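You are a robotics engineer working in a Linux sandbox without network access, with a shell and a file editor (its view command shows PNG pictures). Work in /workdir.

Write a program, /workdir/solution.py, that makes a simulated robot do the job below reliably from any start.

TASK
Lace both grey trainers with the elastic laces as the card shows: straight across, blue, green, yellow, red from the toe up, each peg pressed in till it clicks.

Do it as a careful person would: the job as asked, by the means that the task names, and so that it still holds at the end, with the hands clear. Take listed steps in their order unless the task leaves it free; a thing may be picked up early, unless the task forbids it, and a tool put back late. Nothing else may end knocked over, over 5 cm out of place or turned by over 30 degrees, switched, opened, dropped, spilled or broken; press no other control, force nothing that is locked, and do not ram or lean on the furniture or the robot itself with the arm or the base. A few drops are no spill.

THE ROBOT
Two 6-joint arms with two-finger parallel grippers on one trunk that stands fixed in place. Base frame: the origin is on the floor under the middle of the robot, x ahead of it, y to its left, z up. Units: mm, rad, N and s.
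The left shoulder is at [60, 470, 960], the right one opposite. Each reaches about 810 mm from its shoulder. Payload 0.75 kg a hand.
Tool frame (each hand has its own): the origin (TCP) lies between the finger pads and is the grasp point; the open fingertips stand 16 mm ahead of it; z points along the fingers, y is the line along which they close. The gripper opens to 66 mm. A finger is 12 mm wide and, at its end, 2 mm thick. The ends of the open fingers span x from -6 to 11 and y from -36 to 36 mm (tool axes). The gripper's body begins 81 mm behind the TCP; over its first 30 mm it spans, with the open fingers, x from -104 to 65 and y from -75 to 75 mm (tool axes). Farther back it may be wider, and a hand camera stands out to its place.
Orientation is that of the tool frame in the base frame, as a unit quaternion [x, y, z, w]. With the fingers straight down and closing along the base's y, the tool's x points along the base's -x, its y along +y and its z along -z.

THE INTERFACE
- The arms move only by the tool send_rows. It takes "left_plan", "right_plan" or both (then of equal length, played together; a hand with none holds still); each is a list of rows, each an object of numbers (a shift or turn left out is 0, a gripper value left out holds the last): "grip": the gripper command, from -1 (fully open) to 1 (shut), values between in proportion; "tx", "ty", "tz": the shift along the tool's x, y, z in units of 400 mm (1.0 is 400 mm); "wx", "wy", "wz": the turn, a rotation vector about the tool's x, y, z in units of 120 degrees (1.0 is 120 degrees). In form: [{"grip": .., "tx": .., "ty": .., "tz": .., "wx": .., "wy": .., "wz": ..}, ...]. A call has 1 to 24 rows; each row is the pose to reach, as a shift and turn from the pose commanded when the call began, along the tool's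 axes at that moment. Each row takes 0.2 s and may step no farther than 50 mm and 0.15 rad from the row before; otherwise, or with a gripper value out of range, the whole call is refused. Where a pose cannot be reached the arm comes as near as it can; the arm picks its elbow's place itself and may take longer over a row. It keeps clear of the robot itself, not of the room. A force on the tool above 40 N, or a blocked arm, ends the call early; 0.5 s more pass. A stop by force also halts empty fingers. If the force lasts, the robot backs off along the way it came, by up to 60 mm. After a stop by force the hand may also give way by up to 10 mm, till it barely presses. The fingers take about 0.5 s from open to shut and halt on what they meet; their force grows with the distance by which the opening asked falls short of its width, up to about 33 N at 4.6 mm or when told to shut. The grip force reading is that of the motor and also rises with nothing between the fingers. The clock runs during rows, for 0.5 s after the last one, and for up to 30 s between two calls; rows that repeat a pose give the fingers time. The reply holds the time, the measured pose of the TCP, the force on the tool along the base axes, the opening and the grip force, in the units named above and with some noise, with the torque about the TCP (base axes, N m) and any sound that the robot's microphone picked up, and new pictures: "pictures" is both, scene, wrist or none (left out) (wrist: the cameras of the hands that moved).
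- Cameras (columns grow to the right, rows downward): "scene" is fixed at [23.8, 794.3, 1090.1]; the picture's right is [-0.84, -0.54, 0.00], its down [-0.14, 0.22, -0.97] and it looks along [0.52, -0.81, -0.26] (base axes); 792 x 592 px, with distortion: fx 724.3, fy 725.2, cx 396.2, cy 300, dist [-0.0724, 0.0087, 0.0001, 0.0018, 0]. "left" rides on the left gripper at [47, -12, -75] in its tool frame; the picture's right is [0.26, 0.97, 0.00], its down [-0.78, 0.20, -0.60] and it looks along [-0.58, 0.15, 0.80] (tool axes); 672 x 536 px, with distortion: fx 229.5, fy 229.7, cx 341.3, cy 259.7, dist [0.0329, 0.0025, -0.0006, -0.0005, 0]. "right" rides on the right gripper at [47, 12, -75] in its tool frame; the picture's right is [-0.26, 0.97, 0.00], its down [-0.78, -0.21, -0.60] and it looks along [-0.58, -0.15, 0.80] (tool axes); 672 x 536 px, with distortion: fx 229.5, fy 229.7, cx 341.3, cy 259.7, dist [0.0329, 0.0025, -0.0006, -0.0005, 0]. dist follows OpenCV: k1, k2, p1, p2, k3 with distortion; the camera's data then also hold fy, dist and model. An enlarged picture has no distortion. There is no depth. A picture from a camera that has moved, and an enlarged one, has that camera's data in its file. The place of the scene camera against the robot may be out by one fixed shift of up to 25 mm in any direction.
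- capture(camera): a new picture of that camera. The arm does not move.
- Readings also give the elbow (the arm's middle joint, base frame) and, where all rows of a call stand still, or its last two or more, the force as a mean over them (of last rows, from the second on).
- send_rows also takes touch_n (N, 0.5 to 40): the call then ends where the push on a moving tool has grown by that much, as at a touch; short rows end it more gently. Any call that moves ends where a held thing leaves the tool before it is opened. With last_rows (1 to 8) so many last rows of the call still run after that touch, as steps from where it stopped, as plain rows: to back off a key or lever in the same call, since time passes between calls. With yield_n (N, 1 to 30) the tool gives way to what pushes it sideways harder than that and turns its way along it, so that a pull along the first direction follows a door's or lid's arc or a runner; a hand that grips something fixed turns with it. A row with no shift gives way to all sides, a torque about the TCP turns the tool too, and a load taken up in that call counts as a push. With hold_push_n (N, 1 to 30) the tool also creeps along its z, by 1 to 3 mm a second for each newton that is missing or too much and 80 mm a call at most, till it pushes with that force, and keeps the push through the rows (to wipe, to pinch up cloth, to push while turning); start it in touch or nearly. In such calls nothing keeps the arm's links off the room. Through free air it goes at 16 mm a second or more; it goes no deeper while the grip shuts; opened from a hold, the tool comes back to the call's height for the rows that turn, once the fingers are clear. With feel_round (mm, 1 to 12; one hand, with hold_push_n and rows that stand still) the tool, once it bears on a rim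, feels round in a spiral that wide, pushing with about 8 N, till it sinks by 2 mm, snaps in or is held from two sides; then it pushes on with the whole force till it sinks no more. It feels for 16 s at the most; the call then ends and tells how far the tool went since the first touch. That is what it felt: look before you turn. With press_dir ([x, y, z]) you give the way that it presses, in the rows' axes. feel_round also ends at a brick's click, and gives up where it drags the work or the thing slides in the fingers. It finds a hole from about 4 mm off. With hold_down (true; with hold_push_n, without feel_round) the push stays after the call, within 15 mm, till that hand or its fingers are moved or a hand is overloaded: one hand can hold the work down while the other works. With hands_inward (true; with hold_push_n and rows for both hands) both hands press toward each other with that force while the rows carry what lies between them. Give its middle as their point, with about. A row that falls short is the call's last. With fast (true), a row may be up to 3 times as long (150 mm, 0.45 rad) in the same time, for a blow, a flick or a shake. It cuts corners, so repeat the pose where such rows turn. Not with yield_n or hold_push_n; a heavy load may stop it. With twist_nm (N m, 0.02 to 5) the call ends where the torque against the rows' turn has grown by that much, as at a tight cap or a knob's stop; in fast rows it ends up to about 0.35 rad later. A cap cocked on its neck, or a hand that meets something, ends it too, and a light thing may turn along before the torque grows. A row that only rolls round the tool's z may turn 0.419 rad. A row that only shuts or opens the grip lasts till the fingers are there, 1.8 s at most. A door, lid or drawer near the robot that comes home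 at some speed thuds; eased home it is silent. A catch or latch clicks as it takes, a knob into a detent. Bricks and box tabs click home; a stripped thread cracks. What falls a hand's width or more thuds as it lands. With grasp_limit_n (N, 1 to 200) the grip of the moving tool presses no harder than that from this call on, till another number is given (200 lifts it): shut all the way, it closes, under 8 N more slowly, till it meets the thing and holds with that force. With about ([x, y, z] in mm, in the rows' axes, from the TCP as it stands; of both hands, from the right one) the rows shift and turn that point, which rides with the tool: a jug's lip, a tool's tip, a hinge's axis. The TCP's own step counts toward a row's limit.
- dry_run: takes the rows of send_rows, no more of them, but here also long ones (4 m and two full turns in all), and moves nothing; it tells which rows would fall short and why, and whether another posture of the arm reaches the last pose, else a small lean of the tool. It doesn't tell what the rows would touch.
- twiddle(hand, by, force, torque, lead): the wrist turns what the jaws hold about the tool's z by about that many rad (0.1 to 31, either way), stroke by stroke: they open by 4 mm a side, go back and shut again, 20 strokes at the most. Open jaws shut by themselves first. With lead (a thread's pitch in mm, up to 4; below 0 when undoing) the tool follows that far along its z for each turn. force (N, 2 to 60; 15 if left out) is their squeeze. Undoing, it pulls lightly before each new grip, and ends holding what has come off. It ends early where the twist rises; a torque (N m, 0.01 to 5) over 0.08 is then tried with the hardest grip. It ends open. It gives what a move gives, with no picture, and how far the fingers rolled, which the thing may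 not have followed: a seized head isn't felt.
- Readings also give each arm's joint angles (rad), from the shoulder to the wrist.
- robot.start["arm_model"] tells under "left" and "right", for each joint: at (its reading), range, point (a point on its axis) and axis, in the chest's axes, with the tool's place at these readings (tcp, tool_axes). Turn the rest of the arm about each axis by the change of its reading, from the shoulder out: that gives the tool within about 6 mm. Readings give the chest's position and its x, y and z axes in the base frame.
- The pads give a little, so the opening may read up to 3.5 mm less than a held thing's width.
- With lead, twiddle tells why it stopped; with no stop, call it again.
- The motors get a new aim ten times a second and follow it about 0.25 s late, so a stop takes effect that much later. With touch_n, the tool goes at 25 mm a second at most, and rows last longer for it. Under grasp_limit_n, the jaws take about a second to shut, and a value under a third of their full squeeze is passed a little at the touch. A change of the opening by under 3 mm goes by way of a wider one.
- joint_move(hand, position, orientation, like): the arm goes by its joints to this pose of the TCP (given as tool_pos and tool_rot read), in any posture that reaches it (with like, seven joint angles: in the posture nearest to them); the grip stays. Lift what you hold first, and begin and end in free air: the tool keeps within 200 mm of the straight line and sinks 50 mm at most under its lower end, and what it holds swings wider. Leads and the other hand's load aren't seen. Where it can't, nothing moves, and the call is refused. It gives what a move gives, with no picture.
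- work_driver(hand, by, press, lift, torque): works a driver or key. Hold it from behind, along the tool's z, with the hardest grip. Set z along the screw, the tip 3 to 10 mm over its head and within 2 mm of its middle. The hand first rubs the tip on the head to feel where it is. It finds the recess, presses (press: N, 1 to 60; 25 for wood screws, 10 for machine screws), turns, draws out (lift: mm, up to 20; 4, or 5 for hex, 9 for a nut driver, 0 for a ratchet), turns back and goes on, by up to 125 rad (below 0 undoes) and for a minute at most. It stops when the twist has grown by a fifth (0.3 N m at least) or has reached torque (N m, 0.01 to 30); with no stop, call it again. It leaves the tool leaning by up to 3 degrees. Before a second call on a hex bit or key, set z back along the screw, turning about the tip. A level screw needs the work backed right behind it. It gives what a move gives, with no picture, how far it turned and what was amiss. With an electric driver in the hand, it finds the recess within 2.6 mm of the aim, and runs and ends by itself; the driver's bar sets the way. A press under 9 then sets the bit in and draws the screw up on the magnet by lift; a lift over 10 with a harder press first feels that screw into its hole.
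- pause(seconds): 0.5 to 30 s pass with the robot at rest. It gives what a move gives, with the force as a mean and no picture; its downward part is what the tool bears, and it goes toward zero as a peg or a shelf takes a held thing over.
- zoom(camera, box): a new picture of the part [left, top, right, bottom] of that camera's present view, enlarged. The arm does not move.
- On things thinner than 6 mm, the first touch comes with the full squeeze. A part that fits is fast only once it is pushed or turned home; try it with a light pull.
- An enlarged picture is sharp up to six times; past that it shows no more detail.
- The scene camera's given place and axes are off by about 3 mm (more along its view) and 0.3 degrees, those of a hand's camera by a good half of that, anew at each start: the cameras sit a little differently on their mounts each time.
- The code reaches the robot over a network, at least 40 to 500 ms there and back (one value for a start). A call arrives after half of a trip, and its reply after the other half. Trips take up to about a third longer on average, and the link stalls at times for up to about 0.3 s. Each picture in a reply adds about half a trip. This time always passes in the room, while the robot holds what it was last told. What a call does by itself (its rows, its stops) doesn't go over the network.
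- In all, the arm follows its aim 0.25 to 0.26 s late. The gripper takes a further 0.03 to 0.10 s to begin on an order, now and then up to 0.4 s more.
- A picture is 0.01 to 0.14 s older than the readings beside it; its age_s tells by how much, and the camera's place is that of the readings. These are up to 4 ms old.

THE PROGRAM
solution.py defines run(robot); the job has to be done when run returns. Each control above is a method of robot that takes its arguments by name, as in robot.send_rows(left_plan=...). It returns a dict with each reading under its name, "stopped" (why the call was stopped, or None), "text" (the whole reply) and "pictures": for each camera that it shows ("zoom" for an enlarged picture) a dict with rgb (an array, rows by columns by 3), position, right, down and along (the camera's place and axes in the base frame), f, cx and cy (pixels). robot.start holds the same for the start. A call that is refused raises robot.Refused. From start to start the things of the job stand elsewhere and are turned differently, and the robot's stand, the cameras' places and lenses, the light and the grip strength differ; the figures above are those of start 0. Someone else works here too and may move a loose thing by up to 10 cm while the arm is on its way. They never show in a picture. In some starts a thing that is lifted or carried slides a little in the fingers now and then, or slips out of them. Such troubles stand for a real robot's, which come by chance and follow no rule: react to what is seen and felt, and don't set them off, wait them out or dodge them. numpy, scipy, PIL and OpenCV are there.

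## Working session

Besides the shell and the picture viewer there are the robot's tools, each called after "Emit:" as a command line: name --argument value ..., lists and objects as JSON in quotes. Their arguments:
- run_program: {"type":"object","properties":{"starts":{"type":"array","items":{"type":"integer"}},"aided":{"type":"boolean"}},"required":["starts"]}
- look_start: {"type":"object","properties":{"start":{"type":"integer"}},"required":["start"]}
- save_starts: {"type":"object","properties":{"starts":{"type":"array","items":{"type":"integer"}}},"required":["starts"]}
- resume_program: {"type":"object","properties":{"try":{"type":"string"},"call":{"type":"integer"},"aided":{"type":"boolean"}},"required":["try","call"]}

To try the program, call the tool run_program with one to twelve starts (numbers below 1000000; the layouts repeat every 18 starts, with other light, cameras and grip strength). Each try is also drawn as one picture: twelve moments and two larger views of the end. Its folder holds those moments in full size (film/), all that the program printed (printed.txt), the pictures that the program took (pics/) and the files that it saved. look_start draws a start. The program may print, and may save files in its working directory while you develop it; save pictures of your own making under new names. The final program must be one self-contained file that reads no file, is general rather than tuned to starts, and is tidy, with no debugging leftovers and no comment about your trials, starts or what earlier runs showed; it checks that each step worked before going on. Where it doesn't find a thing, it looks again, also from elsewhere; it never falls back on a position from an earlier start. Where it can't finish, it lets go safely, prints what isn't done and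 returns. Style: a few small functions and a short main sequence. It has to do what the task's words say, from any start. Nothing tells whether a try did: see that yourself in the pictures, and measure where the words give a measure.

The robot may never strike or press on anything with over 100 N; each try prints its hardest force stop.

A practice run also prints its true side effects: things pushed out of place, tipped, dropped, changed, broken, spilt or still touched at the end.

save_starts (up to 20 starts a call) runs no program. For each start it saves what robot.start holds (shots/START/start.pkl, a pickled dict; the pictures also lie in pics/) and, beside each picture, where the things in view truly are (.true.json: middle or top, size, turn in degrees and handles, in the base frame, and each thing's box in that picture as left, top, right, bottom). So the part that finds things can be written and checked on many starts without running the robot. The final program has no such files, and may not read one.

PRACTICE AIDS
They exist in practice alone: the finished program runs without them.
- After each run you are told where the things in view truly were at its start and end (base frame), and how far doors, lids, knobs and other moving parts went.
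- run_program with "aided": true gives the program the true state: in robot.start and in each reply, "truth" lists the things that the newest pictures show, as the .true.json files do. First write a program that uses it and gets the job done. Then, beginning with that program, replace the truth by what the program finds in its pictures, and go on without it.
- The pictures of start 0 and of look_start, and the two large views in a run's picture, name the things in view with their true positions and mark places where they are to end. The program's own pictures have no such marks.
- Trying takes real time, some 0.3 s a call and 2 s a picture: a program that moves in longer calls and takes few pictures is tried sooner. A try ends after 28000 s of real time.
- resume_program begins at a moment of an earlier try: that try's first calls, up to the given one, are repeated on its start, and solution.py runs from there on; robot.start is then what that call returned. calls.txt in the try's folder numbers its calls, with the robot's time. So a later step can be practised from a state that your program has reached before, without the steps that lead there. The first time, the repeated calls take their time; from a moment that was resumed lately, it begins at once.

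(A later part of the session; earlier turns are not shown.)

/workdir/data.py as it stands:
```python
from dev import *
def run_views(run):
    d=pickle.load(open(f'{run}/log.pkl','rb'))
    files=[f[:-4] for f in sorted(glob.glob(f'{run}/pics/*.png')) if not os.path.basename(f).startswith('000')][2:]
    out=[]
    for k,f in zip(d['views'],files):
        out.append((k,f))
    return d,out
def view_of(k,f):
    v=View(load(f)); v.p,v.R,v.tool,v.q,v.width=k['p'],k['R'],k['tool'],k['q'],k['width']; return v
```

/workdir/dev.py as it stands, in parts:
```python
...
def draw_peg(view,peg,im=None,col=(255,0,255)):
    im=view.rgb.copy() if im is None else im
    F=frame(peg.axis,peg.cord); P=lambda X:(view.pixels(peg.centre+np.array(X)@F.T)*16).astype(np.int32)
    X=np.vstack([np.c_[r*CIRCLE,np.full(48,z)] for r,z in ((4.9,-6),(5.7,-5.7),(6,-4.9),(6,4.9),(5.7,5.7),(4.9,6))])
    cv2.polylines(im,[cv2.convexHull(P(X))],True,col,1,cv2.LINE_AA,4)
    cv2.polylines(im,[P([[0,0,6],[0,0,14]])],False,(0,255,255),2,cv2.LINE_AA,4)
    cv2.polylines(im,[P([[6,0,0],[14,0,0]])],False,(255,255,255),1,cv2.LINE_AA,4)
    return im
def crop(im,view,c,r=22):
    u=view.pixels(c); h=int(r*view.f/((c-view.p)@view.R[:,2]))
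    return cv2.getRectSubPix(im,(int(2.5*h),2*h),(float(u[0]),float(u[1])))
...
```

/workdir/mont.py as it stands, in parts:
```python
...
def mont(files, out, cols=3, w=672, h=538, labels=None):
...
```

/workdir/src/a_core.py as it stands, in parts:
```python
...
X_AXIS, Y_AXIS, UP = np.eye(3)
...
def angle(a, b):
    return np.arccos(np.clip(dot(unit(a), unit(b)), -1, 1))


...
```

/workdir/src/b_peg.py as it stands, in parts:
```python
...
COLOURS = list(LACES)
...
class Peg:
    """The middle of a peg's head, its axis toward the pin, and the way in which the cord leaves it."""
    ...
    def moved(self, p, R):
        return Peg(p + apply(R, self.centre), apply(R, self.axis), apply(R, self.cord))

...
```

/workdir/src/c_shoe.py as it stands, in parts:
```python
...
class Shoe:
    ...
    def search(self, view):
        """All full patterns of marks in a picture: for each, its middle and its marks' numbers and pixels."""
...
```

Emit:
run_program --starts '[0,1,2,3,4,5,6,7]' --aided true

```text
start 0: the program ran to its end; ended at 939 s after 665 calls; force stops 0; side effects: none; picture: runs/022_start0/film.png
truly, at the start (base frame, mm): blue elastic lace middle [446.0, 368.0, 744.0]; blue lace peg middle [440.0, 340.0, 746.0], turned 69.0 degrees; blue lace peg middle [458.0, 393.0, 746.0], turned -107.0 degrees; blue elastic lace middle [472.0, -139.0, 747.0]; blue lace peg middle [496.0, -154.0, 746.0], turned 150.0 degrees; blue lace peg middle [445.0, -137.0, 746.0], turned -9.0 degrees; green elastic lace middle [496.0, 265.0, 756.0]; green lace peg middle [512.0, 291.0, 758.0], turned -127.0 degrees; green lace peg middle [473.0, 245.0, 758.0], turned 46.0 degrees; green elastic lace middle [407.0, -194.0, 744.0]; green lace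 peg middle [419.0, -221.0, 746.0], turned 113.0 degrees; green lace peg middle [411.0, -164.0, 746.0], turned -96.0 degrees; yellow elastic lace middle [385.0, 328.0, 748.0]; yellow lace peg middle [378.0, 360.0, 746.0], turned -65.0 degrees; yellow lace peg middle [396.0, 298.0, 746.0], turned 99.0 degrees; yellow elastic lace middle [554.0, -94.0, 746.0]
truly, at the end (base frame, mm): blue elastic lace middle [557.0, 123.0, 817.0]; blue lace peg middle [561.0, 149.0, 815.0], turned -110.0 degrees; blue lace peg middle [556.0, 98.0, 814.0], turned 76.0 degrees; blue elastic lace middle [472.0, -139.0, 747.0]; blue lace peg middle [496.0, -154.0, 746.0], turned 150.0 degrees; blue lace peg middle [445.0, -137.0, 746.0], turned -9.0 degrees; green elastic lace middle [539.0, 125.0, 825.0]; green lace peg middle [536.0, 154.0, 819.0], turned -96.0 degrees; green lace peg middle [531.0, 98.0, 819.0], turned 61.0 degrees; green elastic lace middle [407.0, -194.0, 744.0]; green lace peg middle [419.0, -221.0, 746.0], turned 113.0 degrees; green lace peg middle [411.0, -164.0, 746.0], turned -96.0 degrees; yellow elastic lace middle [509.0, 128.0, 833.0]; yellow lace peg middle [506.0, 100.0, 823.0], turned 87.0 degrees; yellow lace peg middle [512.0, 158.0, 824.0], turned -95.0 degrees; yellow elastic lace middle [554.0, -94.0, 746.0]
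[1, 1, 1, 0] cpu 28

start 1: the program ran to its end; ended at 1113 s after 854 calls; force stops 0; side effects: none; picture: runs/022_start1/film.png
truly, at the start (base frame, mm): blue elastic lace middle [423.0, 339.0, 746.0]; blue lace peg middle [418.0, 311.0, 746.0], turned 72.0 degrees; blue lace peg middle [435.0, 364.0, 746.0], turned -108.0 degrees; blue elastic lace middle [416.0, -227.0, 757.0]; blue lace peg middle [419.0, -255.0, 758.0], turned 88.0 degrees; blue lace peg middle [423.0, -200.0, 758.0], turned -94.0 degrees; green elastic lace middle [489.0, 338.0, 746.0]; green lace peg middle [459.0, 333.0, 750.0], turned 6.0 degrees; green lace peg middle [519.0, 344.0, 750.0], turned -167.0 degrees; green elastic lace middle [606.0, -168.0, 746.0]; green lace peg middle [620.0, -196.0, 746.0], turned 126.0 degrees; green lace peg middle [587.0, -143.0, 746.0], turned -63.0 degrees; yellow elastic lace middle [380.0, 320.0, 748.0]; yellow lace peg middle [360.0, 295.0, 746.0], turned 60.0 degrees; yellow lace peg middle [394.0, 349.0, 746.0], turned -125.0 degrees; yellow elastic lace middle [456.0, -234.0, 760.0]
truly, at the end (base frame, mm): blue elastic lace middle [499.0, 127.0, 817.0]; blue lace peg middle [498.0, 153.0, 815.0], turned -100.0 degrees; blue lace peg middle [490.0, 102.0, 814.0], turned 65.0 degrees; blue elastic lace middle [416.0, -227.0, 757.0]; blue lace peg middle [419.0, -255.0, 758.0], turned 88.0 degrees; blue lace peg middle [423.0, -200.0, 758.0], turned -94.0 degrees; green elastic lace middle [475.0, 133.0, 823.0]; green lace peg middle [465.0, 104.0, 819.0], turned 76.0 degrees; green lace peg middle [484.0, 162.0, 819.0], turned -115.0 degrees; green elastic lace middle [606.0, -168.0, 746.0]; green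 lace peg middle [620.0, -196.0, 746.0], turned 126.0 degrees; green lace peg middle [587.0, -143.0, 746.0], turned -63.0 degrees; yellow elastic lace middle [443.0, 136.0, 831.0]; yellow lace peg middle [441.0, 106.0, 823.0], turned 68.0 degrees; yellow lace peg middle [449.0, 164.0, 824.0], turned -132.0 degrees; yellow elastic lace middle [456.0, -234.0, 760.0]
[1, 0, 1, 0] cpu 36

start 2: the program ran to its end; ended at 480 s after 366 calls; force stops 0; side effects: none; picture: runs/022_start2/film.png
truly, at the start (base frame, mm): blue elastic lace middle [427.0, 341.0, 746.0]; blue lace peg middle [444.0, 318.0, 746.0], turned 136.0 degrees; blue lace peg middle [404.0, 358.0, 746.0], turned -47.0 degrees; blue elastic lace middle [543.0, -176.0, 745.0]; blue lace peg middle [534.0, -202.0, 746.0], turned 75.0 degrees; blue lace peg middle [542.0, -148.0, 746.0], turned -94.0 degrees; green elastic lace middle [488.0, 426.0, 744.0]; green lace peg middle [459.0, 417.0, 746.0], turned 25.0 degrees; green lace peg middle [515.0, 441.0, 746.0], turned -160.0 degrees; green elastic lace middle [592.0, -217.0, 744.0]; green lace peg middle [604.0, -245.0, 746.0], turned 113.0 degrees; green lace peg middle [595.0, -187.0, 746.0], turned -94.0 degrees; yellow elastic lace middle [327.0, 225.0, 743.0]; yellow lace peg middle [343.0, 198.0, 746.0], turned 121.0 degrees; yellow lace peg middle [323.0, 256.0, 746.0], turned -83.0 degrees; yellow elastic lace middle [480.0, -158.0, 746.0]
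truly, at the end (base frame, mm): blue elastic lace middle [509.0, 99.0, 815.0]; blue lace peg middle [510.0, 73.0, 814.0], turned 97.0 degrees; blue lace peg middle [508.0, 125.0, 814.0], turned -85.0 degrees; blue elastic lace middle [543.0, -176.0, 745.0]; blue lace peg middle [534.0, -202.0, 746.0], turned 75.0 degrees; blue lace peg middle [542.0, -148.0, 746.0], turned -94.0 degrees; green elastic lace middle [489.0, 99.0, 825.0]; green lace peg middle [485.0, 71.0, 819.0], turned 85.0 degrees; green lace peg middle [483.0, 126.0, 819.0], turned -76.0 degrees; green elastic lace middle [592.0, -217.0, 744.0]; green lace peg middle [604.0, -245.0, 746.0], turned 113.0 degrees; green lace peg middle [595.0, -187.0, 746.0], turned -94.0 degrees; yellow elastic lace middle [458.0, 98.0, 833.0]; yellow lace peg middle [458.0, 127.0, 823.0], turned -98.0 degrees; yellow lace peg middle [460.0, 69.0, 824.0], turned 90.0 degrees; yellow elastic lace middle [480.0, -158.0, 746.0]
[1, 1, 1, 1] cpu 20

start 3: the program ran to its end; ended at 899 s after 641 calls; force stops 0; side effects: none; picture: runs/022_start3/film.png
truly, at the start (base frame, mm): blue elastic lace middle [569.0, 336.0, 744.0]; blue lace peg middle [594.0, 323.0, 746.0], turned 149.0 degrees; blue lace peg middle [553.0, 358.0, 746.0], turned -49.0 degrees; blue elastic lace middle [233.0, -134.0, 745.0]; blue lace peg middle [233.0, -106.0, 746.0], turned -84.0 degrees; blue lace peg middle [244.0, -160.0, 746.0], turned 108.0 degrees; green elastic lace middle [437.0, 338.0, 759.0]; green lace peg middle [461.0, 357.0, 758.0], turned -146.0 degrees; green lace peg middle [408.0, 328.0, 758.0], turned 21.0 degrees; green elastic lace middle [474.0, -283.0, 744.0]; green lace peg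 middle [472.0, -252.0, 746.0], turned -99.0 degrees; green lace peg middle [471.0, -313.0, 746.0], turned 95.0 degrees; yellow elastic lace middle [272.0, 305.0, 744.0]; yellow lace peg middle [246.0, 325.0, 746.0], turned -35.0 degrees; yellow lace peg middle [302.0, 296.0, 746.0], turned 160.0 degrees; yellow elastic lace middle [399.0, -183.0, 759.0]
truly, at the end (base frame, mm): blue elastic lace middle [456.0, 129.0, 817.0]; blue lace peg middle [461.0, 154.0, 814.0], turned -110.0 degrees; blue lace peg middle [455.0, 103.0, 814.0], turned 79.0 degrees; blue elastic lace middle [233.0, -134.0, 745.0]; blue lace peg middle [233.0, -106.0, 746.0], turned -84.0 degrees; blue lace peg middle [244.0, -160.0, 746.0], turned 108.0 degrees; green elastic lace middle [431.0, 131.0, 827.0]; green lace peg middle [436.0, 159.0, 819.0], turned -97.0 degrees; green lace peg middle [430.0, 104.0, 819.0], turned 94.0 degrees; green elastic lace middle [474.0, -283.0, 744.0]; green lace peg middle [472.0, -252.0, 746.0], turned -99.0 degrees; green lace peg middle [471.0, -313.0, 746.0], turned 95.0 degrees; yellow elastic lace middle [410.0, 287.0, 756.0]; yellow lace peg middle [439.0, 303.0, 758.0], turned -142.0 degrees; yellow lace peg middle [386.0, 266.0, 758.0], turned 34.0 degrees; yellow elastic lace middle [399.0, -183.0, 759.0]
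[1, 1, 0, 1] cpu 29

start 4: the program ran to its end; ended at 587 s after 384 calls; force stops 0; side effects: none; picture: runs/022_start4/film.png
truly, at the start (base frame, mm): blue elastic lace middle [302.0, 224.0, 747.0]; blue lace peg middle [303.0, 252.0, 746.0], turned -97.0 degrees; blue lace peg middle [292.0, 198.0, 746.0], turned 76.0 degrees; blue elastic lace middle [395.0, -265.0, 756.0]; blue lace peg middle [416.0, -246.0, 758.0], turned -132.0 degrees; blue lace peg middle [382.0, -287.0, 746.0], turned 49.0 degrees; green elastic lace middle [480.0, 434.0, 745.0]; green lace peg middle [507.0, 448.0, 746.0], turned -160.0 degrees; green lace peg middle [450.0, 430.0, 746.0], turned 14.0 degrees; green elastic lace middle [356.0, -165.0, 745.0]; green lace peg middle [346.0, -194.0, 746.0], turned 77.0 degrees; green lace peg middle [358.0, -135.0, 746.0], turned -100.0 degrees; yellow elastic lace middle [352.0, 314.0, 746.0]; yellow lace peg middle [372.0, 339.0, 746.0], turned -124.0 degrees; yellow lace peg middle [339.0, 284.0, 746.0], turned 61.0 degrees; yellow elastic lace middle [485.0, -236.0, 755.0]
truly, at the end (base frame, mm): blue elastic lace middle [476.0, 107.0, 817.0]; blue lace peg middle [481.0, 132.0, 814.0], turned -92.0 degrees; blue lace peg middle [477.0, 81.0, 814.0], turned 97.0 degrees; blue elastic lace middle [395.0, -265.0, 756.0]; blue lace peg middle [416.0, -246.0, 758.0], turned -132.0 degrees; blue lace peg middle [382.0, -287.0, 746.0], turned 49.0 degrees; green elastic lace middle [453.0, 108.0, 827.0]; green lace peg middle [456.0, 136.0, 819.0], turned -90.0 degrees; green lace peg middle [452.0, 81.0, 819.0], turned 98.0 degrees; green elastic lace middle [356.0, -165.0, 745.0]; green lace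 peg middle [346.0, -194.0, 746.0], turned 77.0 degrees; yellow elastic lace middle [432.0, 109.0, 833.0]; yellow lace peg middle [428.0, 81.0, 823.0], turned 81.0 degrees; yellow lace peg middle [431.0, 139.0, 825.0], turned -91.0 degrees; yellow elastic lace middle [485.0, -236.0, 755.0]; yellow lace peg middle [459.0, -219.0, 758.0], turned -35.0 degrees
[1, 1, 1, 1] cpu 20

start 5: the program ran to its end; ended at 596 s after 452 calls; force stops 0; side effects: none; picture: runs/022_start5/film.png
truly, at the start (base frame, mm): blue elastic lace middle [375.0, 465.0, 748.0]; blue lace peg middle [380.0, 493.0, 746.0], turned -109.0 degrees; blue lace peg middle [363.0, 439.0, 746.0], turned 75.0 degrees; blue elastic lace middle [281.0, -186.0, 744.0]; blue lace peg middle [256.0, -173.0, 746.0], turned -18.0 degrees; blue lace peg middle [308.0, -194.0, 746.0], turned 152.0 degrees; green elastic lace middle [432.0, 370.0, 756.0]; green lace peg middle [410.0, 390.0, 758.0], turned -40.0 degrees; green lace peg middle [441.0, 342.0, 758.0], turned 107.0 degrees; green elastic lace middle [443.0, -60.0, 744.0]; green lace peg middle [471.0, -71.0, 746.0], turned 161.0 degrees; green lace peg middle [413.0, -60.0, 746.0], turned -1.0 degrees; yellow elastic lace middle [287.0, 381.0, 744.0]; yellow lace peg middle [255.0, 387.0, 746.0], turned -4.0 degrees; yellow lace peg middle [319.0, 382.0, 746.0], turned 173.0 degrees; yellow elastic lace middle [357.0, -102.0, 756.0]
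truly, at the end (base frame, mm): blue elastic lace middle [467.0, 195.0, 815.0]; blue lace peg middle [468.0, 221.0, 814.0], turned -99.0 degrees; blue lace peg middle [459.0, 170.0, 814.0], turned 76.0 degrees; green elastic lace middle [442.0, 200.0, 828.0]; green lace peg middle [444.0, 228.0, 820.0], turned -100.0 degrees; green lace peg middle [434.0, 173.0, 819.0], turned 72.0 degrees; green elastic lace middle [443.0, -60.0, 744.0]; green lace peg middle [471.0, -71.0, 746.0], turned 161.0 degrees; yellow elastic lace middle [287.0, 381.0, 744.0]; yellow lace peg middle [255.0, 387.0, 746.0], turned -4.0 degrees; yellow lace peg middle [319.0, 382.0, 746.0], turned 173.0 degrees; yellow elastic lace middle [357.0, -102.0, 756.0]; yellow lace peg middle [348.0, -132.0, 758.0], turned 75.0 degrees; red elastic lace middle [389.0, 210.0, 836.0]; red lace peg middle [385.0, 180.0, 827.0], turned 57.0 degrees; red lace peg middle [396.0, 239.0, 828.0], turned -141.0 degrees
[1, 1, 0, 1] cpu 23

start 6: the program ran to its end; ended at 1046 s after 883 calls; force stops 0; side effects: none; picture: runs/022_start6/film.png
truly, at the start (base frame, mm): blue elastic lace middle [450.0, 370.0, 745.0]; blue lace peg middle [437.0, 395.0, 746.0], turned -78.0 degrees; blue lace peg middle [460.0, 343.0, 746.0], turned 124.0 degrees; blue elastic lace middle [533.0, -342.0, 745.0]; blue lace peg middle [538.0, -370.0, 746.0], turned 112.0 degrees; blue lace peg middle [524.0, -316.0, 746.0], turned -82.0 degrees; green elastic lace middle [640.0, 261.0, 744.0]; green lace peg middle [669.0, 251.0, 746.0], turned 159.0 degrees; green lace peg middle [618.0, 281.0, 746.0], turned -41.0 degrees; green elastic lace middle [402.0, -205.0, 746.0]; green lace peg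 middle [408.0, -174.0, 746.0], turned -108.0 degrees; green lace peg middle [388.0, -233.0, 746.0], turned 74.0 degrees; yellow elastic lace middle [392.0, 272.0, 746.0]; yellow lace peg middle [423.0, 282.0, 746.0], turned -169.0 degrees; yellow lace peg middle [360.0, 270.0, 746.0], turned 11.0 degrees; yellow elastic lace middle [492.0, -225.0, 762.0]
truly, at the end (base frame, mm): blue elastic lace middle [569.0, 86.0, 815.0]; blue lace peg middle [562.0, 111.0, 814.0], turned -53.0 degrees; blue lace peg middle [561.0, 60.0, 814.0], turned 67.0 degrees; blue elastic lace middle [533.0, -342.0, 745.0]; blue lace peg middle [538.0, -370.0, 746.0], turned 112.0 degrees; blue lace peg middle [524.0, -316.0, 746.0], turned -82.0 degrees; green elastic lace middle [541.0, 85.0, 827.0]; green lace peg middle [537.0, 113.0, 819.0], turned -90.0 degrees; green lace peg middle [536.0, 58.0, 819.0], turned 76.0 degrees; green elastic lace middle [402.0, -205.0, 746.0]; green lace peg middle [408.0, -174.0, 746.0], turned -108.0 degrees; green lace peg middle [388.0, -233.0, 746.0], turned 74.0 degrees; yellow elastic lace middle [519.0, 85.0, 831.0]; yellow lace peg middle [512.0, 57.0, 824.0], turned 68.0 degrees; yellow elastic lace middle [492.0, -225.0, 762.0]; yellow lace peg middle [494.0, -222.0, 758.0], turned -77.0 degrees
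[1, 1, 1, 0] cpu 29

start 7: the program ran to its end; ended at 486 s after 344 calls; force stops 0; side effects: none; picture: runs/022_start7/film.png
truly, at the start (base frame, mm): blue elastic lace middle [285.0, 361.0, 744.0]; blue lace peg middle [257.0, 357.0, 746.0], turned 17.0 degrees; blue lace peg middle [310.0, 372.0, 746.0], turned -164.0 degrees; blue elastic lace middle [418.0, -197.0, 745.0]; blue lace peg middle [415.0, -225.0, 746.0], turned 78.0 degrees; blue lace peg middle [431.0, -172.0, 746.0], turned -112.0 degrees; green elastic lace middle [415.0, 412.0, 756.0]; green lace peg middle [410.0, 441.0, 758.0], turned -78.0 degrees; green lace peg middle [431.0, 386.0, 758.0], turned 117.0 degrees; green elastic lace middle [296.0, -58.0, 746.0]; green lace peg middle [276.0, -82.0, 746.0], turned 45.0 degrees; green lace peg middle [322.0, -43.0, 746.0], turned -146.0 degrees; yellow elastic lace middle [274.0, 440.0, 745.0]; yellow lace peg middle [244.0, 427.0, 746.0], turned 12.0 degrees; yellow lace peg middle [305.0, 449.0, 746.0], turned -152.0 degrees; yellow elastic lace middle [395.0, -72.0, 759.0]
truly, at the end (base frame, mm): blue elastic lace middle [474.0, 225.0, 818.0]; blue lace peg middle [477.0, 199.0, 815.0], turned 105.0 degrees; blue lace peg middle [478.0, 250.0, 814.0], turned -92.0 degrees; blue elastic lace middle [418.0, -197.0, 745.0]; blue lace peg middle [415.0, -225.0, 746.0], turned 78.0 degrees; blue lace peg middle [431.0, -172.0, 746.0], turned -112.0 degrees; green elastic lace middle [453.0, 226.0, 827.0]; green lace peg middle [452.0, 198.0, 819.0], turned 98.0 degrees; green lace peg middle [453.0, 253.0, 819.0], turned -85.0 degrees; green elastic lace middle [296.0, -58.0, 746.0]; green lace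 peg middle [276.0, -82.0, 746.0], turned 45.0 degrees; yellow elastic lace middle [433.0, 226.0, 832.0]; yellow lace peg middle [428.0, 255.0, 824.0], turned -84.0 degrees; yellow lace peg middle [428.0, 197.0, 824.0], turned 74.0 degrees; yellow elastic lace middle [395.0, -72.0, 759.0]; yellow lace peg middle [364.0, -65.0, 758.0], turned -14.0 degrees
[1, 1, 1, 1] cpu 19
```

```bash
cd /workdir && cat > st.py <<'E'
import sys,glob,re,collections
run=sys.argv[1]
for f in sorted(glob.glob(f'runs/{run}_start*/log.txt'),key=lambda f:int(f.split('start')[1].split('/')[0])):
    out=[];cur=''
    for l in open(f):
        w=l.split()
        if len(w)<3: continue
        if w[2]=='take': cur+=' '+w[3]+('D' if w[4]=='True' else 'r')
        elif w[2]=='press': cur+='+' if w[-1]=='True' else '-'
        elif w[2]=='lay': cur+='L'
        elif w[2]=='FAILED': cur+='!'+{'click':'clk','moved':'mov','slipped':'slip','reached':'nogrip','found':'nf','stopped':'STOP','peg':'miss','reach':'oor','hand':'bad'}.get(w[-1],w[-1])
        elif w[2]=='LACE': out.append(f'{w[3][0]}{w[4][0].upper()}{"" if w[5]=="1" else "xx"}@{w[0]}:{cur}'); cur=''
        elif w[2] in('SYNC','REFUSED'): cur+='<'+w[2]+'>'
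    print(f.split('start')[1].split('/')[0],' | '.join(out),cur)
E
python st.py 022; grep -h "held" runs/022_start[247]/log.txt | grep true | cut -c1-150 | head -24; grep -h press runs/022_start[27]/log.txt | cut -c1-220
```

```text
0 lB@294: 1D----!clkL 1D+ 0D+ | lG@538: 3D--!badL 3D+ 2D-+ | lY@647: 5D+ 4D+ | lRxx@932: 7D!badL 7D!miss 7D----!clkL 7D!miss 7rL 7D+ 
1 lB@237: 1D+ 0D----!clkL 0D-+ | lGxx@549: 3rL 3D!STOP 3rL 3D----!clkL 3D+ 2D!miss | lY@666: 5D+ 4D+ | lRxx@1106: 7D+ 6D----!clkL 6D---!oorL 6D----!clkL 6D----!clkL 6D+ 
2 lB@154: 1D+ 0D+ | lG@289: 3D+ 2D!oorL 2D+ | lY@381: 5D+ 4D+ | lR@475: 7D+ 6D+ 
3 lB@163: 1D+ 0D+ | lG@406: 3D----!clkL 3D+ 2D+ | lYxx@536: 5D!STOP 5D!STOP 5D!STOP 5D!STOP 5D!STOP 5rL | lR@895: 7D+ 6D----!clkL 6D----!clkL 6D----!clkL 6D+ 
4 lB@223: 1rL 1D+ 0D+ | lG@337: 3D+ 2D+ | lY@466: 5D+ 4D-+ | lR@582: 7D+ 6D+ 
5 lB@144: 1D+ 0D+ | lG@250: 3D+ 2D-+ | lYxx@363: 5D!STOP 5D!STOP 5D!STOP 5D!STOP 5D!STOP 5D!STOP | lR@593: 7rL 7D+ 6D----!clkL 6D-+ 
6 lB@338: 1D----!clkL 1D+ 0D----!clkL 0D+ | lG@601: 3D----!clkL 3rL 3D+ 2D+ | lY@852: 5D!miss 5D----!clkL 5rL 5D+ 4D+ | lRxx@1044:!nf!nf!nf!nf!nf!nf 
7 lB@184: 1D+ 0D+ | lG@289: 3D+ 2D+ | lY@386: 5D+ 4D+ | lR@482: 7D+ 6D+ 
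84 #19   held [ 2.7  0.  17.9] was [ 2.  17.6] [57. 55. 12.] 1 10.5 true [ 6.8  1.9 -0.1] tilt 25/20
100 #21   held [ 2.8  0.  17.9] was [ 2.7 17.9] [57. 57.  1.] 1 10.5 true [ 6.8  1.3 -0.5] tilt 23/18
136 #25   held [ 3.4  0.1 13.4] was [ 2.4 14.2] [58. 55.  7.] 3 10.9 true [ 6.8  1.6 -0.8] tilt 20/19
190 #31   held [ 2.1 -0.  15.3] was [ 3.4 15.8] [48. 55.  7.] 1 10.6 true [ 6.6  1.6 -0.3] tilt 15/11
206 #33   held [ 2.2 -0.  15.5] was [ 2.1 15.3] [49. 48.  0.] 0 10.6 true [5.9 1.7 0.1] tilt 19/14
239 #37   held [ 4.8  0.1 14.3] was [ 4.4 14.5] [-59. -65.   3.] 1 10.6 true [ 5.8  2.9 -0.1] tilt 13/13
270 #41   held [ 3.5  0.  13.5] was [ 3.3 14.1] [50. 45.  5.] 6 10.9 true [ 6.7  1.  -0.4] tilt 10/9
316 #47   held [ 0.3 -0.1 14.4] was [ 2.1 14.6] [49. 55.  3.] 1 10.4 true [ 6.7  0.7 -1.5] tilt 20/17
322 #48   held [ 0.3 -0.1 14.7] was [ 0.3 14.4] [48. 49.  0.] 0 10.4 true [ 6.1  1.2 -0.3] tilt 24/18
360 #52   held [ 2.2  0.  14. ] was [ 2.3 14.2] [49. 55.  4.] 1 10.9 true [ 6.3  1.1 -0.2] tilt 20/19
81 #19   held [ 4.1  0.1 13.8] was [ 4.8 14. ] [-78. -85.   4.] 3 10.7 true [ 0.9 -0.8  2.2] tilt 94/82
140 #23   held [ 1.2 -0.1 13.7] was [ 3.7 14.5] [51. 55.  2.] 1 10.6 true [ 3.3 -0.8 -2.9] tilt 12/14
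158 #25   held [ 1.2 -0.  13.9] was [ 1.2 13.7] [50. 51.  1.] 1 10.5 true [ 3.3 -0.5 -2.6] tilt 16/18
202 #29   held [ 0.7  0.  13.6] was [ 2.7 14.8] [54. 55.  6.] 1 10.6 true [ 2.5 -2.4 -2.5] tilt 20/17
259 #35   held [ 1.1 -0.  14.9] was [ 2.3 15.3] [52. 55.  2.] 0 10.6 true [ 3.1 -0.6 -1.9] tilt 13/13
277 #37   held [ 1.1 -0.  15.1] was [ 1.1 14.9] [52. 52.  0.] 0 10.6 true [ 2.5 -0.3 -2. ] tilt 15/14
317 #41   held [ 2.7  0.1 12. ] was [ 3.3 13.2] [54. 55.  1.] 3 10.5 true [ 3.  -0.9 -0.2] tilt 14/14
370 #47   held [ 0.9  0.  14.5] was [ 2.2 15.2] [74. 75.  1.] 0 10.7 true [ 2.1 -2.5  0.6] tilt 19/18
376 #48   held [ 1.   0.  14.4] was [ 0.9 14.5] [73. 74.  1.] 1 10.7 true [ 1.7 -1.3  0.4] tilt 19/18
424 #52   held [ 2.8  0.  13.4] was [ 3.8 14. ] [53. 55.  6.] 0 10.6 true [ 3.2 -1.   0.3] tilt 19/18
438 #53   held [ 2.9  0.  13.3] was [ 2.8 13.4] [53. 53.  0.] 1 10.6 true [ 2.5 -0.6 -0.4] tilt 19/19
112 #24   held [ 5.5  0.2 17. ] was [ 6.3 17.3] [-69. -75.   4.] 3 10.5 true [-1.9  7.  -1.6] tilt 22/13
127 #26   held [ 6.4  0.4 17.1] was [ 5.5 17. ] [-74. -69.   9.] 8 10.5 true [-1.1  5.8 -0.2] tilt 28/23
164 #30   held [ 2.4  0.1 13. ] was [ 2.7 13.9] [50. 45.  4.] 3 10.5 true [-0.4  7.  -1.8] tilt 22/23
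109 #21   press 0 [[0.1 0.6 -10.8] 2 [1.2 0.4 -6.6] [0.8 0.7 -5.9] [0.8 1.4 -4.8] [1.0 2.3 -3.3] [1.2 2.6 -2.9] [1.0 2.3 0.2]] 11.0 True
143 #25   press 0 [[-0.4 0.1 -10.2] 1 [0.7 0.1 -9.1] [-0.1 0.1 -6.9] [0.1 -0.2 -6.1] [-0.0 -1.3 -5.0] [0.3 -0.6 -1.4]] 9.0 True
216 #33   press 0 [[-1.2 0.1 -10.5] 5 [-0.2 0.5 -4.3] [0.1 0.4 -4.4] [-0.3 0.4 -3.8] [-0.1 0.2 -0.2]] 9.0 True
278 #41   press 0 [[0.1 -0.4 -10.7] 3 [-0.1 -0.6 -7.8] [-0.1 -0.6 -6.3] [0.2 -0.8 -5.6] [0.3 -0.7 -1.2]] 7.0 True
330 #48   press 0 [[0.2 -0.2 -10.0] 2 [0.2 0.7 -7.5] [0.4 0.5 -7.0] [0.0 0.7 -5.3] [0.4 0.6 -4.3] [-0.0 0.3 -0.7]] 10.0 True
368 #52   press 0 [[-0.2 0.1 -10.8] 2 [0.9 -0.3 -8.0] [0.5 -0.3 -6.4] [0.9 -0.9 -4.3] [0.6 -0.5 -2.2] [0.7 -0.6 -0.1]] 11.0 True
424 #59   press 0 [[0.2 0.2 -11.8] 3 [-0.5 1.0 -9.1] [0.7 1.3 -5.9] [0.5 0.1 -4.8] [0.2 0.3 -3.3] [0.2 -0.1 -0.3]] 8.0 True
463 #63   press 0 [[-0.7 0.8 -10.1] 5 [0.7 -0.2 -6.9] [0.9 -0.8 -4.0] [0.9 -0.7 -3.6] [0.9 -0.7 -0.1]] 8.0 True
135 #26   press 0 [[-0.3 0.5 -11.5] 2 [0.7 0.3 -7.5] [0.6 0.6 -6.5] [0.5 1.0 -4.5] [0.5 0.7 -1.5]] 7.0 True
173 #30   press 0 [[0.3 -0.0 -10.8] 3 [0.3 0.3 -7.5] [0.6 -0.1 -5.7] [0.9 -0.4 -3.8] [0.4 -0.3 -0.3]] 8.0 True
245 #38   press 0 [[-0.2 0.1 -10.4] 1 [0.2 0.4 -8.2] [0.1 0.5 -6.7] [-0.0 0.5 -5.5] [-0.2 0.2 -1.4]] 10.0 True
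277 #42   press 0 [[-0.2 -0.3 -11.5] 0 [1.3 0.1 -7.5] [1.3 0.1 -5.8] [1.4 -0.5 -3.5] [1.7 -0.5 0.0] [1.4 -0.9 1.9]] 12.0 True
334 #49   press 0 [[-0.2 -0.3 -9.7] 0 [0.0 0.1 -7.2] [0.1 0.3 -5.8] [0.1 0.2 -4.4] [0.2 0.1 -0.9]] 9.0 True
368 #53   press 0 [[-0.1 -0.3 -11.6] 0 [-0.8 -0.3 -7.3] [-0.6 -2.2 -7.0] [1.7 -1.4 -4.6] [1.7 -1.5 -3.5] [1.3 -0.8 -0.3]] 13.0 True
433 #62   press 0 [[-0.6 0.2 -11.3] 2 [0.2 0.7 -7.5] [0.5 1.3 -6.5] [0.7 1.2 -5.1] [0.4 0.7 -2.0]] 9.0 True
470 #66   press 0 [[-0.0 -0.5 -10.6] 0 [-0.4 -0.6 -7.9] [-0.7 -1.0 -7.5] [-0.5 -2.3 -7.0] [1.4 -1.4 -2.2] [1.2 -1.1 -0.1]] 14.0 True
```

```bash
cd /workdir && sed -i 's/np.float64//g' runs/022*/log.txt; show(){ awk -v a=$2 -v b=$3 '$1>=a && $1<=b' runs/022_start$1/log.txt | grep -v "plan\|board" | cut -c1-200; echo; }; show 0 50 170; show 3 180 270; show 6 60 160
```

```text
54 #13 survey 0 {'blue': array([-74., 228.]), 'green': array([-27., 122.]), 'yellow': array([-136.,  187.]), 'red': array([-33., 286.])}
59 #15  see blue ['(-85 201 -73|0.9 -0.3 0.0|0.3 0.9 -0.1)', '(-68 255 -73|1.0 -0.3 -0.0|-0.3 -1.0 -0.1)'] 270
59 #15  take 1 True roll 80 slant 75 flip 0 lean 15
64 #16   track [ 0.4 -1.   0.3] 31
74 #16   at [-0.3  0.2 -0.5] 5 width 10.6
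86 #17   held [ 5.6  0.3 14.3] was [ 3.1 14.5] [77. 75. 13.] 4 10.5 true [-1.9  2.7  1.2] tilt 20/20
86 #17   shoe [[]] [0. 0.] 0.0 []
93 #18   shoe [[0, 1, 2, 3, 4, 5, 7]] [0.4 0.6] -0.7 [0.2 0.1 0.  0.  0.1 0.  0.1]
93 #18   shoe [[0, 1, 2, 3, 4, 5, 7]] [0. 0.] 0.0 [0.2 0.1 0.  0.  0.1 0.  0.1]
104 #19   held [ 6.2  0.3 13.2] was [ 5.6 14.3] [79. 77.  2.] 3 10.5 true [-0.6  2.9  0.6] tilt 29/31
104 #19   shoe [[]] [0. 0.] 0.0 []
104 #19   seat 1 [20. 11.]
115 #19   press 0 [[-0.0 -0.0 -10.3] 1 [0.7 0.5 -6.7] [0.9 0.6 -5.9] [0.9 0.7 -5.1] [0.7 0.7 -3.8] [0.8 0.7 -3.5] [0.9 0.5 -3.5] [1.2 0.6 -3.0]] 15.0 False
117 #20   held [ 6.6  0.2 12.1] was [ 6.2 13.2] [78. 79.  0.] 3 10.5 true [-0.6  3.2 -0.6] tilt 33/30
117 #20   shoe [[]] [0. 0.] 0.0 []
117 #20   seat 1 [20. 11.]
132 #20   press 0 [[0.5 1.2 -9.4] 5 [1.4 1.2 -6.6] [2.1 1.0 -5.2] [2.0 1.1 -5.3] [1.9 0.7 -5.2] [2.1 0.6 -5.2] [2.0 0.1 -5.0] [2.2 0.1 -4.6]] 14.0 False
134 #21   held [ 6.9  0.2 11.3] was [ 6.6 12.1] [80. 78.  3.] 2 10.5 true [ 0.2  3.6 -1. ] tilt 32/31
134 #21   shoe [[]] [0. 0.] 0.0 []
134 #21   seat 1 [20. 11.]
148 #21   press 1.5 [[2.3 1.5 -8.9] 5 [1.4 2.6 -7.3] [1.5 1.9 -7.0] [1.6 1.9 -6.8] [1.6 1.7 -6.9] [1.7 1.5 -6.6] [1.6 1.5 -6.4] [1.8 1.0 -5.2]] 12.0 False
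150 #22   held [ 7.4  0.2 10.7] was [ 6.9 11.3] [80. 80.  1.] 2 10.5 true [ 0.6  3.3 -2.1] tilt 30/30
150 #22   shoe [[]] [0. 0.] 0.0 []
150 #22   seat 1 [20. 11.]
162 #22   press -1.5 [[-1.1 -1.3 -10.0] 3 [-2.3 0.1 -8.2] [-1.6 -0.1 -5.3] [-1.0 -1.9 -4.9] [-1.0 -1.7 -4.7] [-1.3 -1.8 -4.6] [-0.9 -1.7 -4.3] [-0.9 -1.8 -3.8]] 12.0 False
164 #22  FAILED the peg did not click
164 #22  lay [7.5] (-7 239 -71|-0.0 1.0 -0.0|1.0 0.0 -0.0)

183 #29   at [-0.4  0.2  0. ] 0 width 10.4
201 #30   held [ 1.1 -0.1 13.5] was [ 3.4 14.3] [45. 45.  0.] 1 10.4 true [-0.1  1.  -2.3] tilt 23/13
201 #30   shoe [[1, 3, 6]] [0.3 0.2] 0.1 [0.4 0.1 0. ]
207 #31   held [ 1.  -0.1 13.7] was [ 1.1 13.5] [47. 45.  1.] 1 10.4 true [-0.4  0.5 -2.3] tilt 23/17
207 #31   shoe [[1]] [-0.2  0.1] -0.0 [0.]
207 #31   seat 3 [10.  0.]
219 #31   press 0 [[-0.5 -0.2 -10.2] 2 [-0.4 0.2 -8.0] [-0.5 0.1 -6.7] [-0.8 0.4 -5.7] [-1.2 1.5 -4.9] [-1.8 2.2 -3.6] [-1.8 2.3 -3.4] [-1.7 2.3 -3.3]] 19.0 False
221 #32   held [ 0.8 -0.  13.7] was [ 1.  13.7] [50. 47.  1.] 0 10.4 true [-0.3  0.9 -1.4] tilt 29/17
221 #32   shoe [[1]] [-1.2  1.9] 0.1 [0.1]
221 #32   seat 3 [10.  0.]
236 #32   press 0 [[0.2 -0.3 -11.5] 5 [-1.1 -0.2 -11.3] [0.3 -0.9 -5.9] [-0.4 -0.5 -4.0] [-0.4 -0.0 -4.0] [-0.8 0.2 -3.7] [-1.6 1.8 -2.7] [-1.5 2.0 -2.3]] 16.0 False
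238 #33   held [ 0.6  0.  13.5] was [ 0.8 13.7] [50. 50.  0.] 0 10.6 true [-1.2  1.5  0.8] tilt 36/14
238 #33   shoe [[]] [0. 0.] 0.0 []
238 #33   seat 3 [10.  0.]
250 #33   press 1.5 [[-0.4 0.8 -11.0] 2 [-0.9 1.3 -6.1] [-0.7 1.8 -5.3] [-1.0 2.2 -5.2] [-1.5 2.8 -4.9] [-1.4 2.8 -4.7] [-2.1 4.4 -3.7] [-2.1 4.7 -3.4]] 16.0 False
252 #34   held [ 0.5  0.  13.2] was [ 0.6 13.5] [52. 50.  1.] 1 10.6 true [-1.2  1.9  1.3] tilt 47/16
252 #34   shoe [[]] [0. 0.] 0.0 []
252 #34   seat 3 [10.  0.]
264 #34   press -1.5 [[0.5 -1.4 -10.4] 3 [0.8 -1.2 -5.1] [0.7 -1.2 -3.7] [0.3 -0.6 -3.8] [-0.6 0.6 -3.1] [-0.7 0.6 -2.8] [-0.8 1.2 -2.2] [-0.8 1.3 -1.9]] 15.0 False
267 #34  FAILED the peg did not click
267 #34  lay [7.6] (11 148 -58|0.0 -1.0 -0.0|-1.0 -0.0 0.0)

63 #18 survey 5 {'blue': array([-71., 279.]), 'green': array([118., 174.]), 'yellow': array([-132.,  180.])}
68 #20  see blue ['(-78 307 -72|-1.0 -0.2 0.0|0.2 -1.0 -0.0)', '(-57 256 -72|-0.8 -0.5 0.0|-0.5 0.8 -0.0)'] 0
68 #20  take 1 True roll 90 slant 65 flip 0 lean 27
74 #21   track [-0.4 -0.4  0.7] 13
78 #21   at [ 0.2 -0.8  0.6] 1 width 10.7
87 #22   held [-0.3 -0.  12.4] was [ 2.7 13.5] [60. 65.  2.] 1 10.7 true [-2.3 -1.1 -3.2] tilt 17/14
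87 #22   shoe [[]] [0. 0.] 0.0 []
93 #23   shoe [[0, 1, 2, 3, 4, 5, 7]] [0.3 0.1] -0.3 [0.1 0.1 0.  0.1 0.1 0.  0.1]
93 #23   shoe [[0, 1, 2, 3, 4, 5, 7]] [ 0. -0.] 0.0 [0.1 0.1 0.  0.1 0.1 0.  0.1]
103 #24   held [-0.3 -0.  12.6] was [-0.3 12.4] [59. 60.  1.] 0 10.7 true [-2.6 -1.3 -2.9] tilt 22/17
103 #24   shoe [[]] [0. 0.] 0.0 []
103 #24   seat 1 [20.  0.]
113 #24   press 0 [[0.4 -0.3 -11.9] 2 [0.6 0.8 -9.4] [0.6 1.0 -9.3] [1.1 2.2 -8.6] [1.6 2.5 -5.6] [2.2 3.1 -4.2] [2.4 2.7 -3.8] [2.8 1.9 -2.3]] 12.0 False
115 #25   held [ 1.4  0.1 13.3] was [-0.3 12.6] [62. 59.  2.] 1 10.7 true [-4.  -1.9  1. ] tilt 45/21
115 #25   shoe [[]] [0. 0.] 0.0 []
115 #25   seat 1 [10.  0.]
124 #25   press 0 [[-0.2 0.1 -10.3] 2 [1.0 0.6 -6.0] [0.0 1.6 -5.9] [0.4 0.8 -5.4] [1.5 2.5 -3.9] [2.5 2.7 -2.9] [3.1 3.2 -1.4]] 10.0 False
126 #26   held [ 1.4  0.1 13. ] was [ 1.4 13.3] [66. 62.  2.] 3 10.7 true [-4.4 -2.4  3.9] tilt 68/22
126 #26   shoe [[]] [0. 0.] 0.0 []
126 #26   seat 1 [10.  0.]
136 #26   press 1.5 [[1.1 1.2 -10.2] 3 [1.4 1.3 -5.7] [0.1 1.1 -3.3] [0.6 1.5 -1.1] [0.8 2.4 -0.3] [1.3 1.9 0.5] [1.2 2.4 0.9] [1.4 2.8 1.3]] 14.0 False
138 #27   held [ 2.3  0.1 13.1] was [ 1.4 13. ] [77. 66.  6.] 2 10.7 true [-4.7 -2.1  3.7] tilt 74/30
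138 #27   shoe [[]] [0. 0.] 0.0 []
138 #27   seat 1 [10.  0.]
147 #27   press -1.5 [[-0.5 -1.3 -10.3] 1 [-0.9 -1.4 -7.0] [-0.4 -1.6 -1.5] [-0.9 -1.6 -0.7] [-1.0 -1.2 -0.8] [-2.6 -0.4 -1.0] [-2.7 -0.5 -1.5] [-2.8 -0.7 -2.0]] 15.0 False
149 #27  FAILED the peg did not click
149 #27  lay [3.6] (-6 183 -58|1.0 -0.0 -0.0|-0.0 -1.0 -0.0)
```

```bash
cd /workdir && cat > show2.py <<'E'
from data import *
run,cols,w,r=sys.argv[1],int(sys.argv[2]),int(sys.argv[3]),float(sys.argv[4]); ims=[];lab=[]
for a in sys.argv[5:]:
    n,ks=a.split(':'); d,vs=run_views(f'runs/{run}_start{n}')
    for k in ks.split(','):
        for i in range(int(k.split('-')[0]),int(k.split('-')[-1])+1):
            kk,f=vs[i-1]; v=view_of(kk,f); im=(255*(v.rgb/255.)**.7).astype(np.uint8); c=kk['args'][0]
            if 'held' in kk: g=Peg(*kk['held']).moved(*v.tool); im=draw_peg(v,g,im); c=g.centre
            for g in kk.get('pegs',[]): im=draw_peg(v,Peg(*g),im)
            ims.append(crop(im,v,c,r) if r else im); lab.append(f'{n} #{i}')
mont(ims,'v/a.png',cols,w,int(w*.8),lab)
E
python show2.py 022 4 330 17 6:24-27 3:31-34 0:19-22
```

```text
(no output)
```

View /workdir/v/a.png

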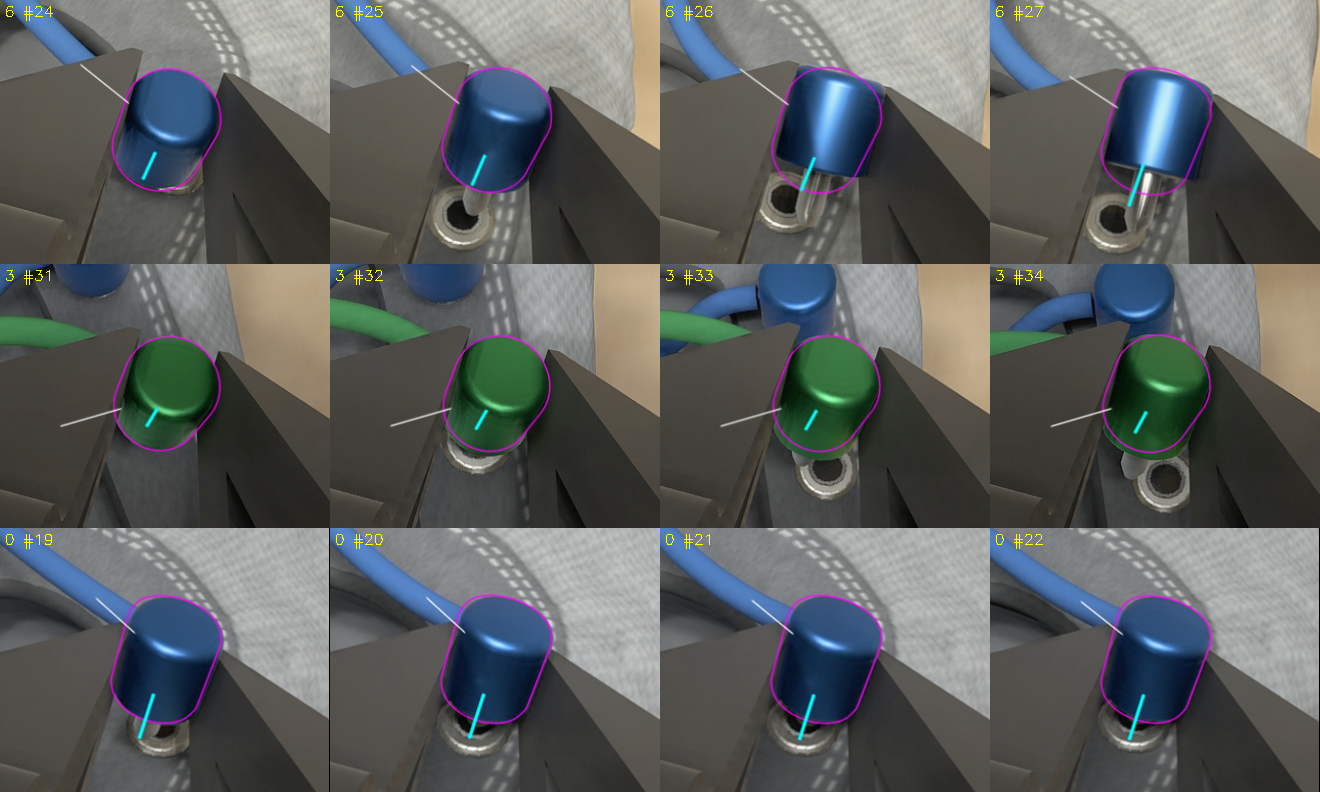

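```bash
cd /workdir
cat > held_data.py <<'E'
from data import *
import re
def held_set(run):
    S=[]
    for p in sorted(glob.glob(f'runs/{run}_start*')):
        d,vs=run_views(p); colour=None; fresh=False; n=p.split('start')[1]
        for l in open(p+'/log.txt'):
            w=l.split()
            if len(w)<3: continue
            if w[2]=='see': colour=w[3]
            if w[2]=='take': fresh=True; slant=float(w[8])*(-1 if w[10]=='1' else 1)
            if w[2]=='press': fresh=False
            if w[2]=='held':
                i=int(w[1][1:]); k,f=vs[i-1]; h=Peg(*k['held']); est=np.arctan2(-h.axis[0],h.axis[2]); m=re.search(r'tilt (\d+)/',l); true=None
                if m:
                    a=est+np.radians(np.arange(-15,60,.25))*np.sign(est); t=np.degrees(angle(-np.c_[-np.sin(a),0*a,np.cos(a)]@k['tool'][1].T,UP))
                    j=np.argmin(np.abs(t-int(m[1]))+.02*np.abs(np.degrees(a-est)))
                    if abs(t[j]-int(m[1]))<.5 and abs(np.gradient(t)[j])>.25*.55: true=np.degrees(a[j])
                S.append(dict(n=n,i=i,k=k,f=f,colour=colour,est=np.degrees(est),true=true,fresh=fresh,slant=slant,h=h))
    return S
if __name__=='__main__':
    S=held_set('022'); T=[s for s in S if s['true'] is not None]; print(len(S),len(T))
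    for c in COLOURS:
        print(c,' '.join('%d:%+d/%+d'%(s['true'],s['est']-s['true'],s['slant']-s['true']) for s in T if s['fresh'] and s['colour']==c))
    rng=np.random.default_rng(0); ims=[];lab=[]
    for c in COLOURS:
        L=[s for s in S if s['colour']==c]
        for j in rng.choice(len(L),6,replace=False):
            s=L[j]; v=view_of(s['k'],s['f']); g=s['h'].moved(*v.tool); ims.append(crop((255*(v.rgb/255.)**.7).astype(np.uint8),v,g.centre,12)); lab.append('%s#%d %d %s'%(s['n'],s['i'],s['est'],s['true'] and round(s['true'])))
    mont(ims,'v/a.png',6,240,192,lab)
E
python held_data.py
```

```text
180 94
blue 76:+1/-1 76:+2/-1 50:-3/-5 50:-11/-5 87:-10/-12 71:+3/+3 71:+2/+3 86:-8/-11 56:-2/-1 61:-4/-6 61:-4/-6 57:+0/-2 50:+0/+4 50:-2/+4 56:-2/-1 -89:+11/+4 47:+3/+7 47:+3/+7 57:-3/-2 -75:+6/+0 -74:+6/+0 47:-4/-2 63:-3/+1 62:-4/+2 57:-6/-2 57:-7/-2 -100:+18/+15 -78:+10/+3 -78:+5/+3 48:+1/-3
green 77:+1/-2 77:+1/-2 46:-5/-1 20:+11/+24 73:-6/-8 -139:-4/-5 85:+0/+0 56:-4/-1 56:-4/-1 54:-2/+0 53:-2/+1 55:-6/+0 55:-6/+0 50:+0/-5 54:-9/-9 53:-6/-8 50:-1/+4 69:-6/-4 70:-11/-5 54:-4/+0 54:-4/+0 132:+2/+2 63:-3/+1 52:-9/+2
yellow 51:-7/+3 70:-9/-5 67:-10/-2 57:-9/-2 85:-4/+0 52:-12/-7 52:-11/-7 104:+5/+0 56:-4/-1 55:-7/+0 62:-9/+2
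red 
```

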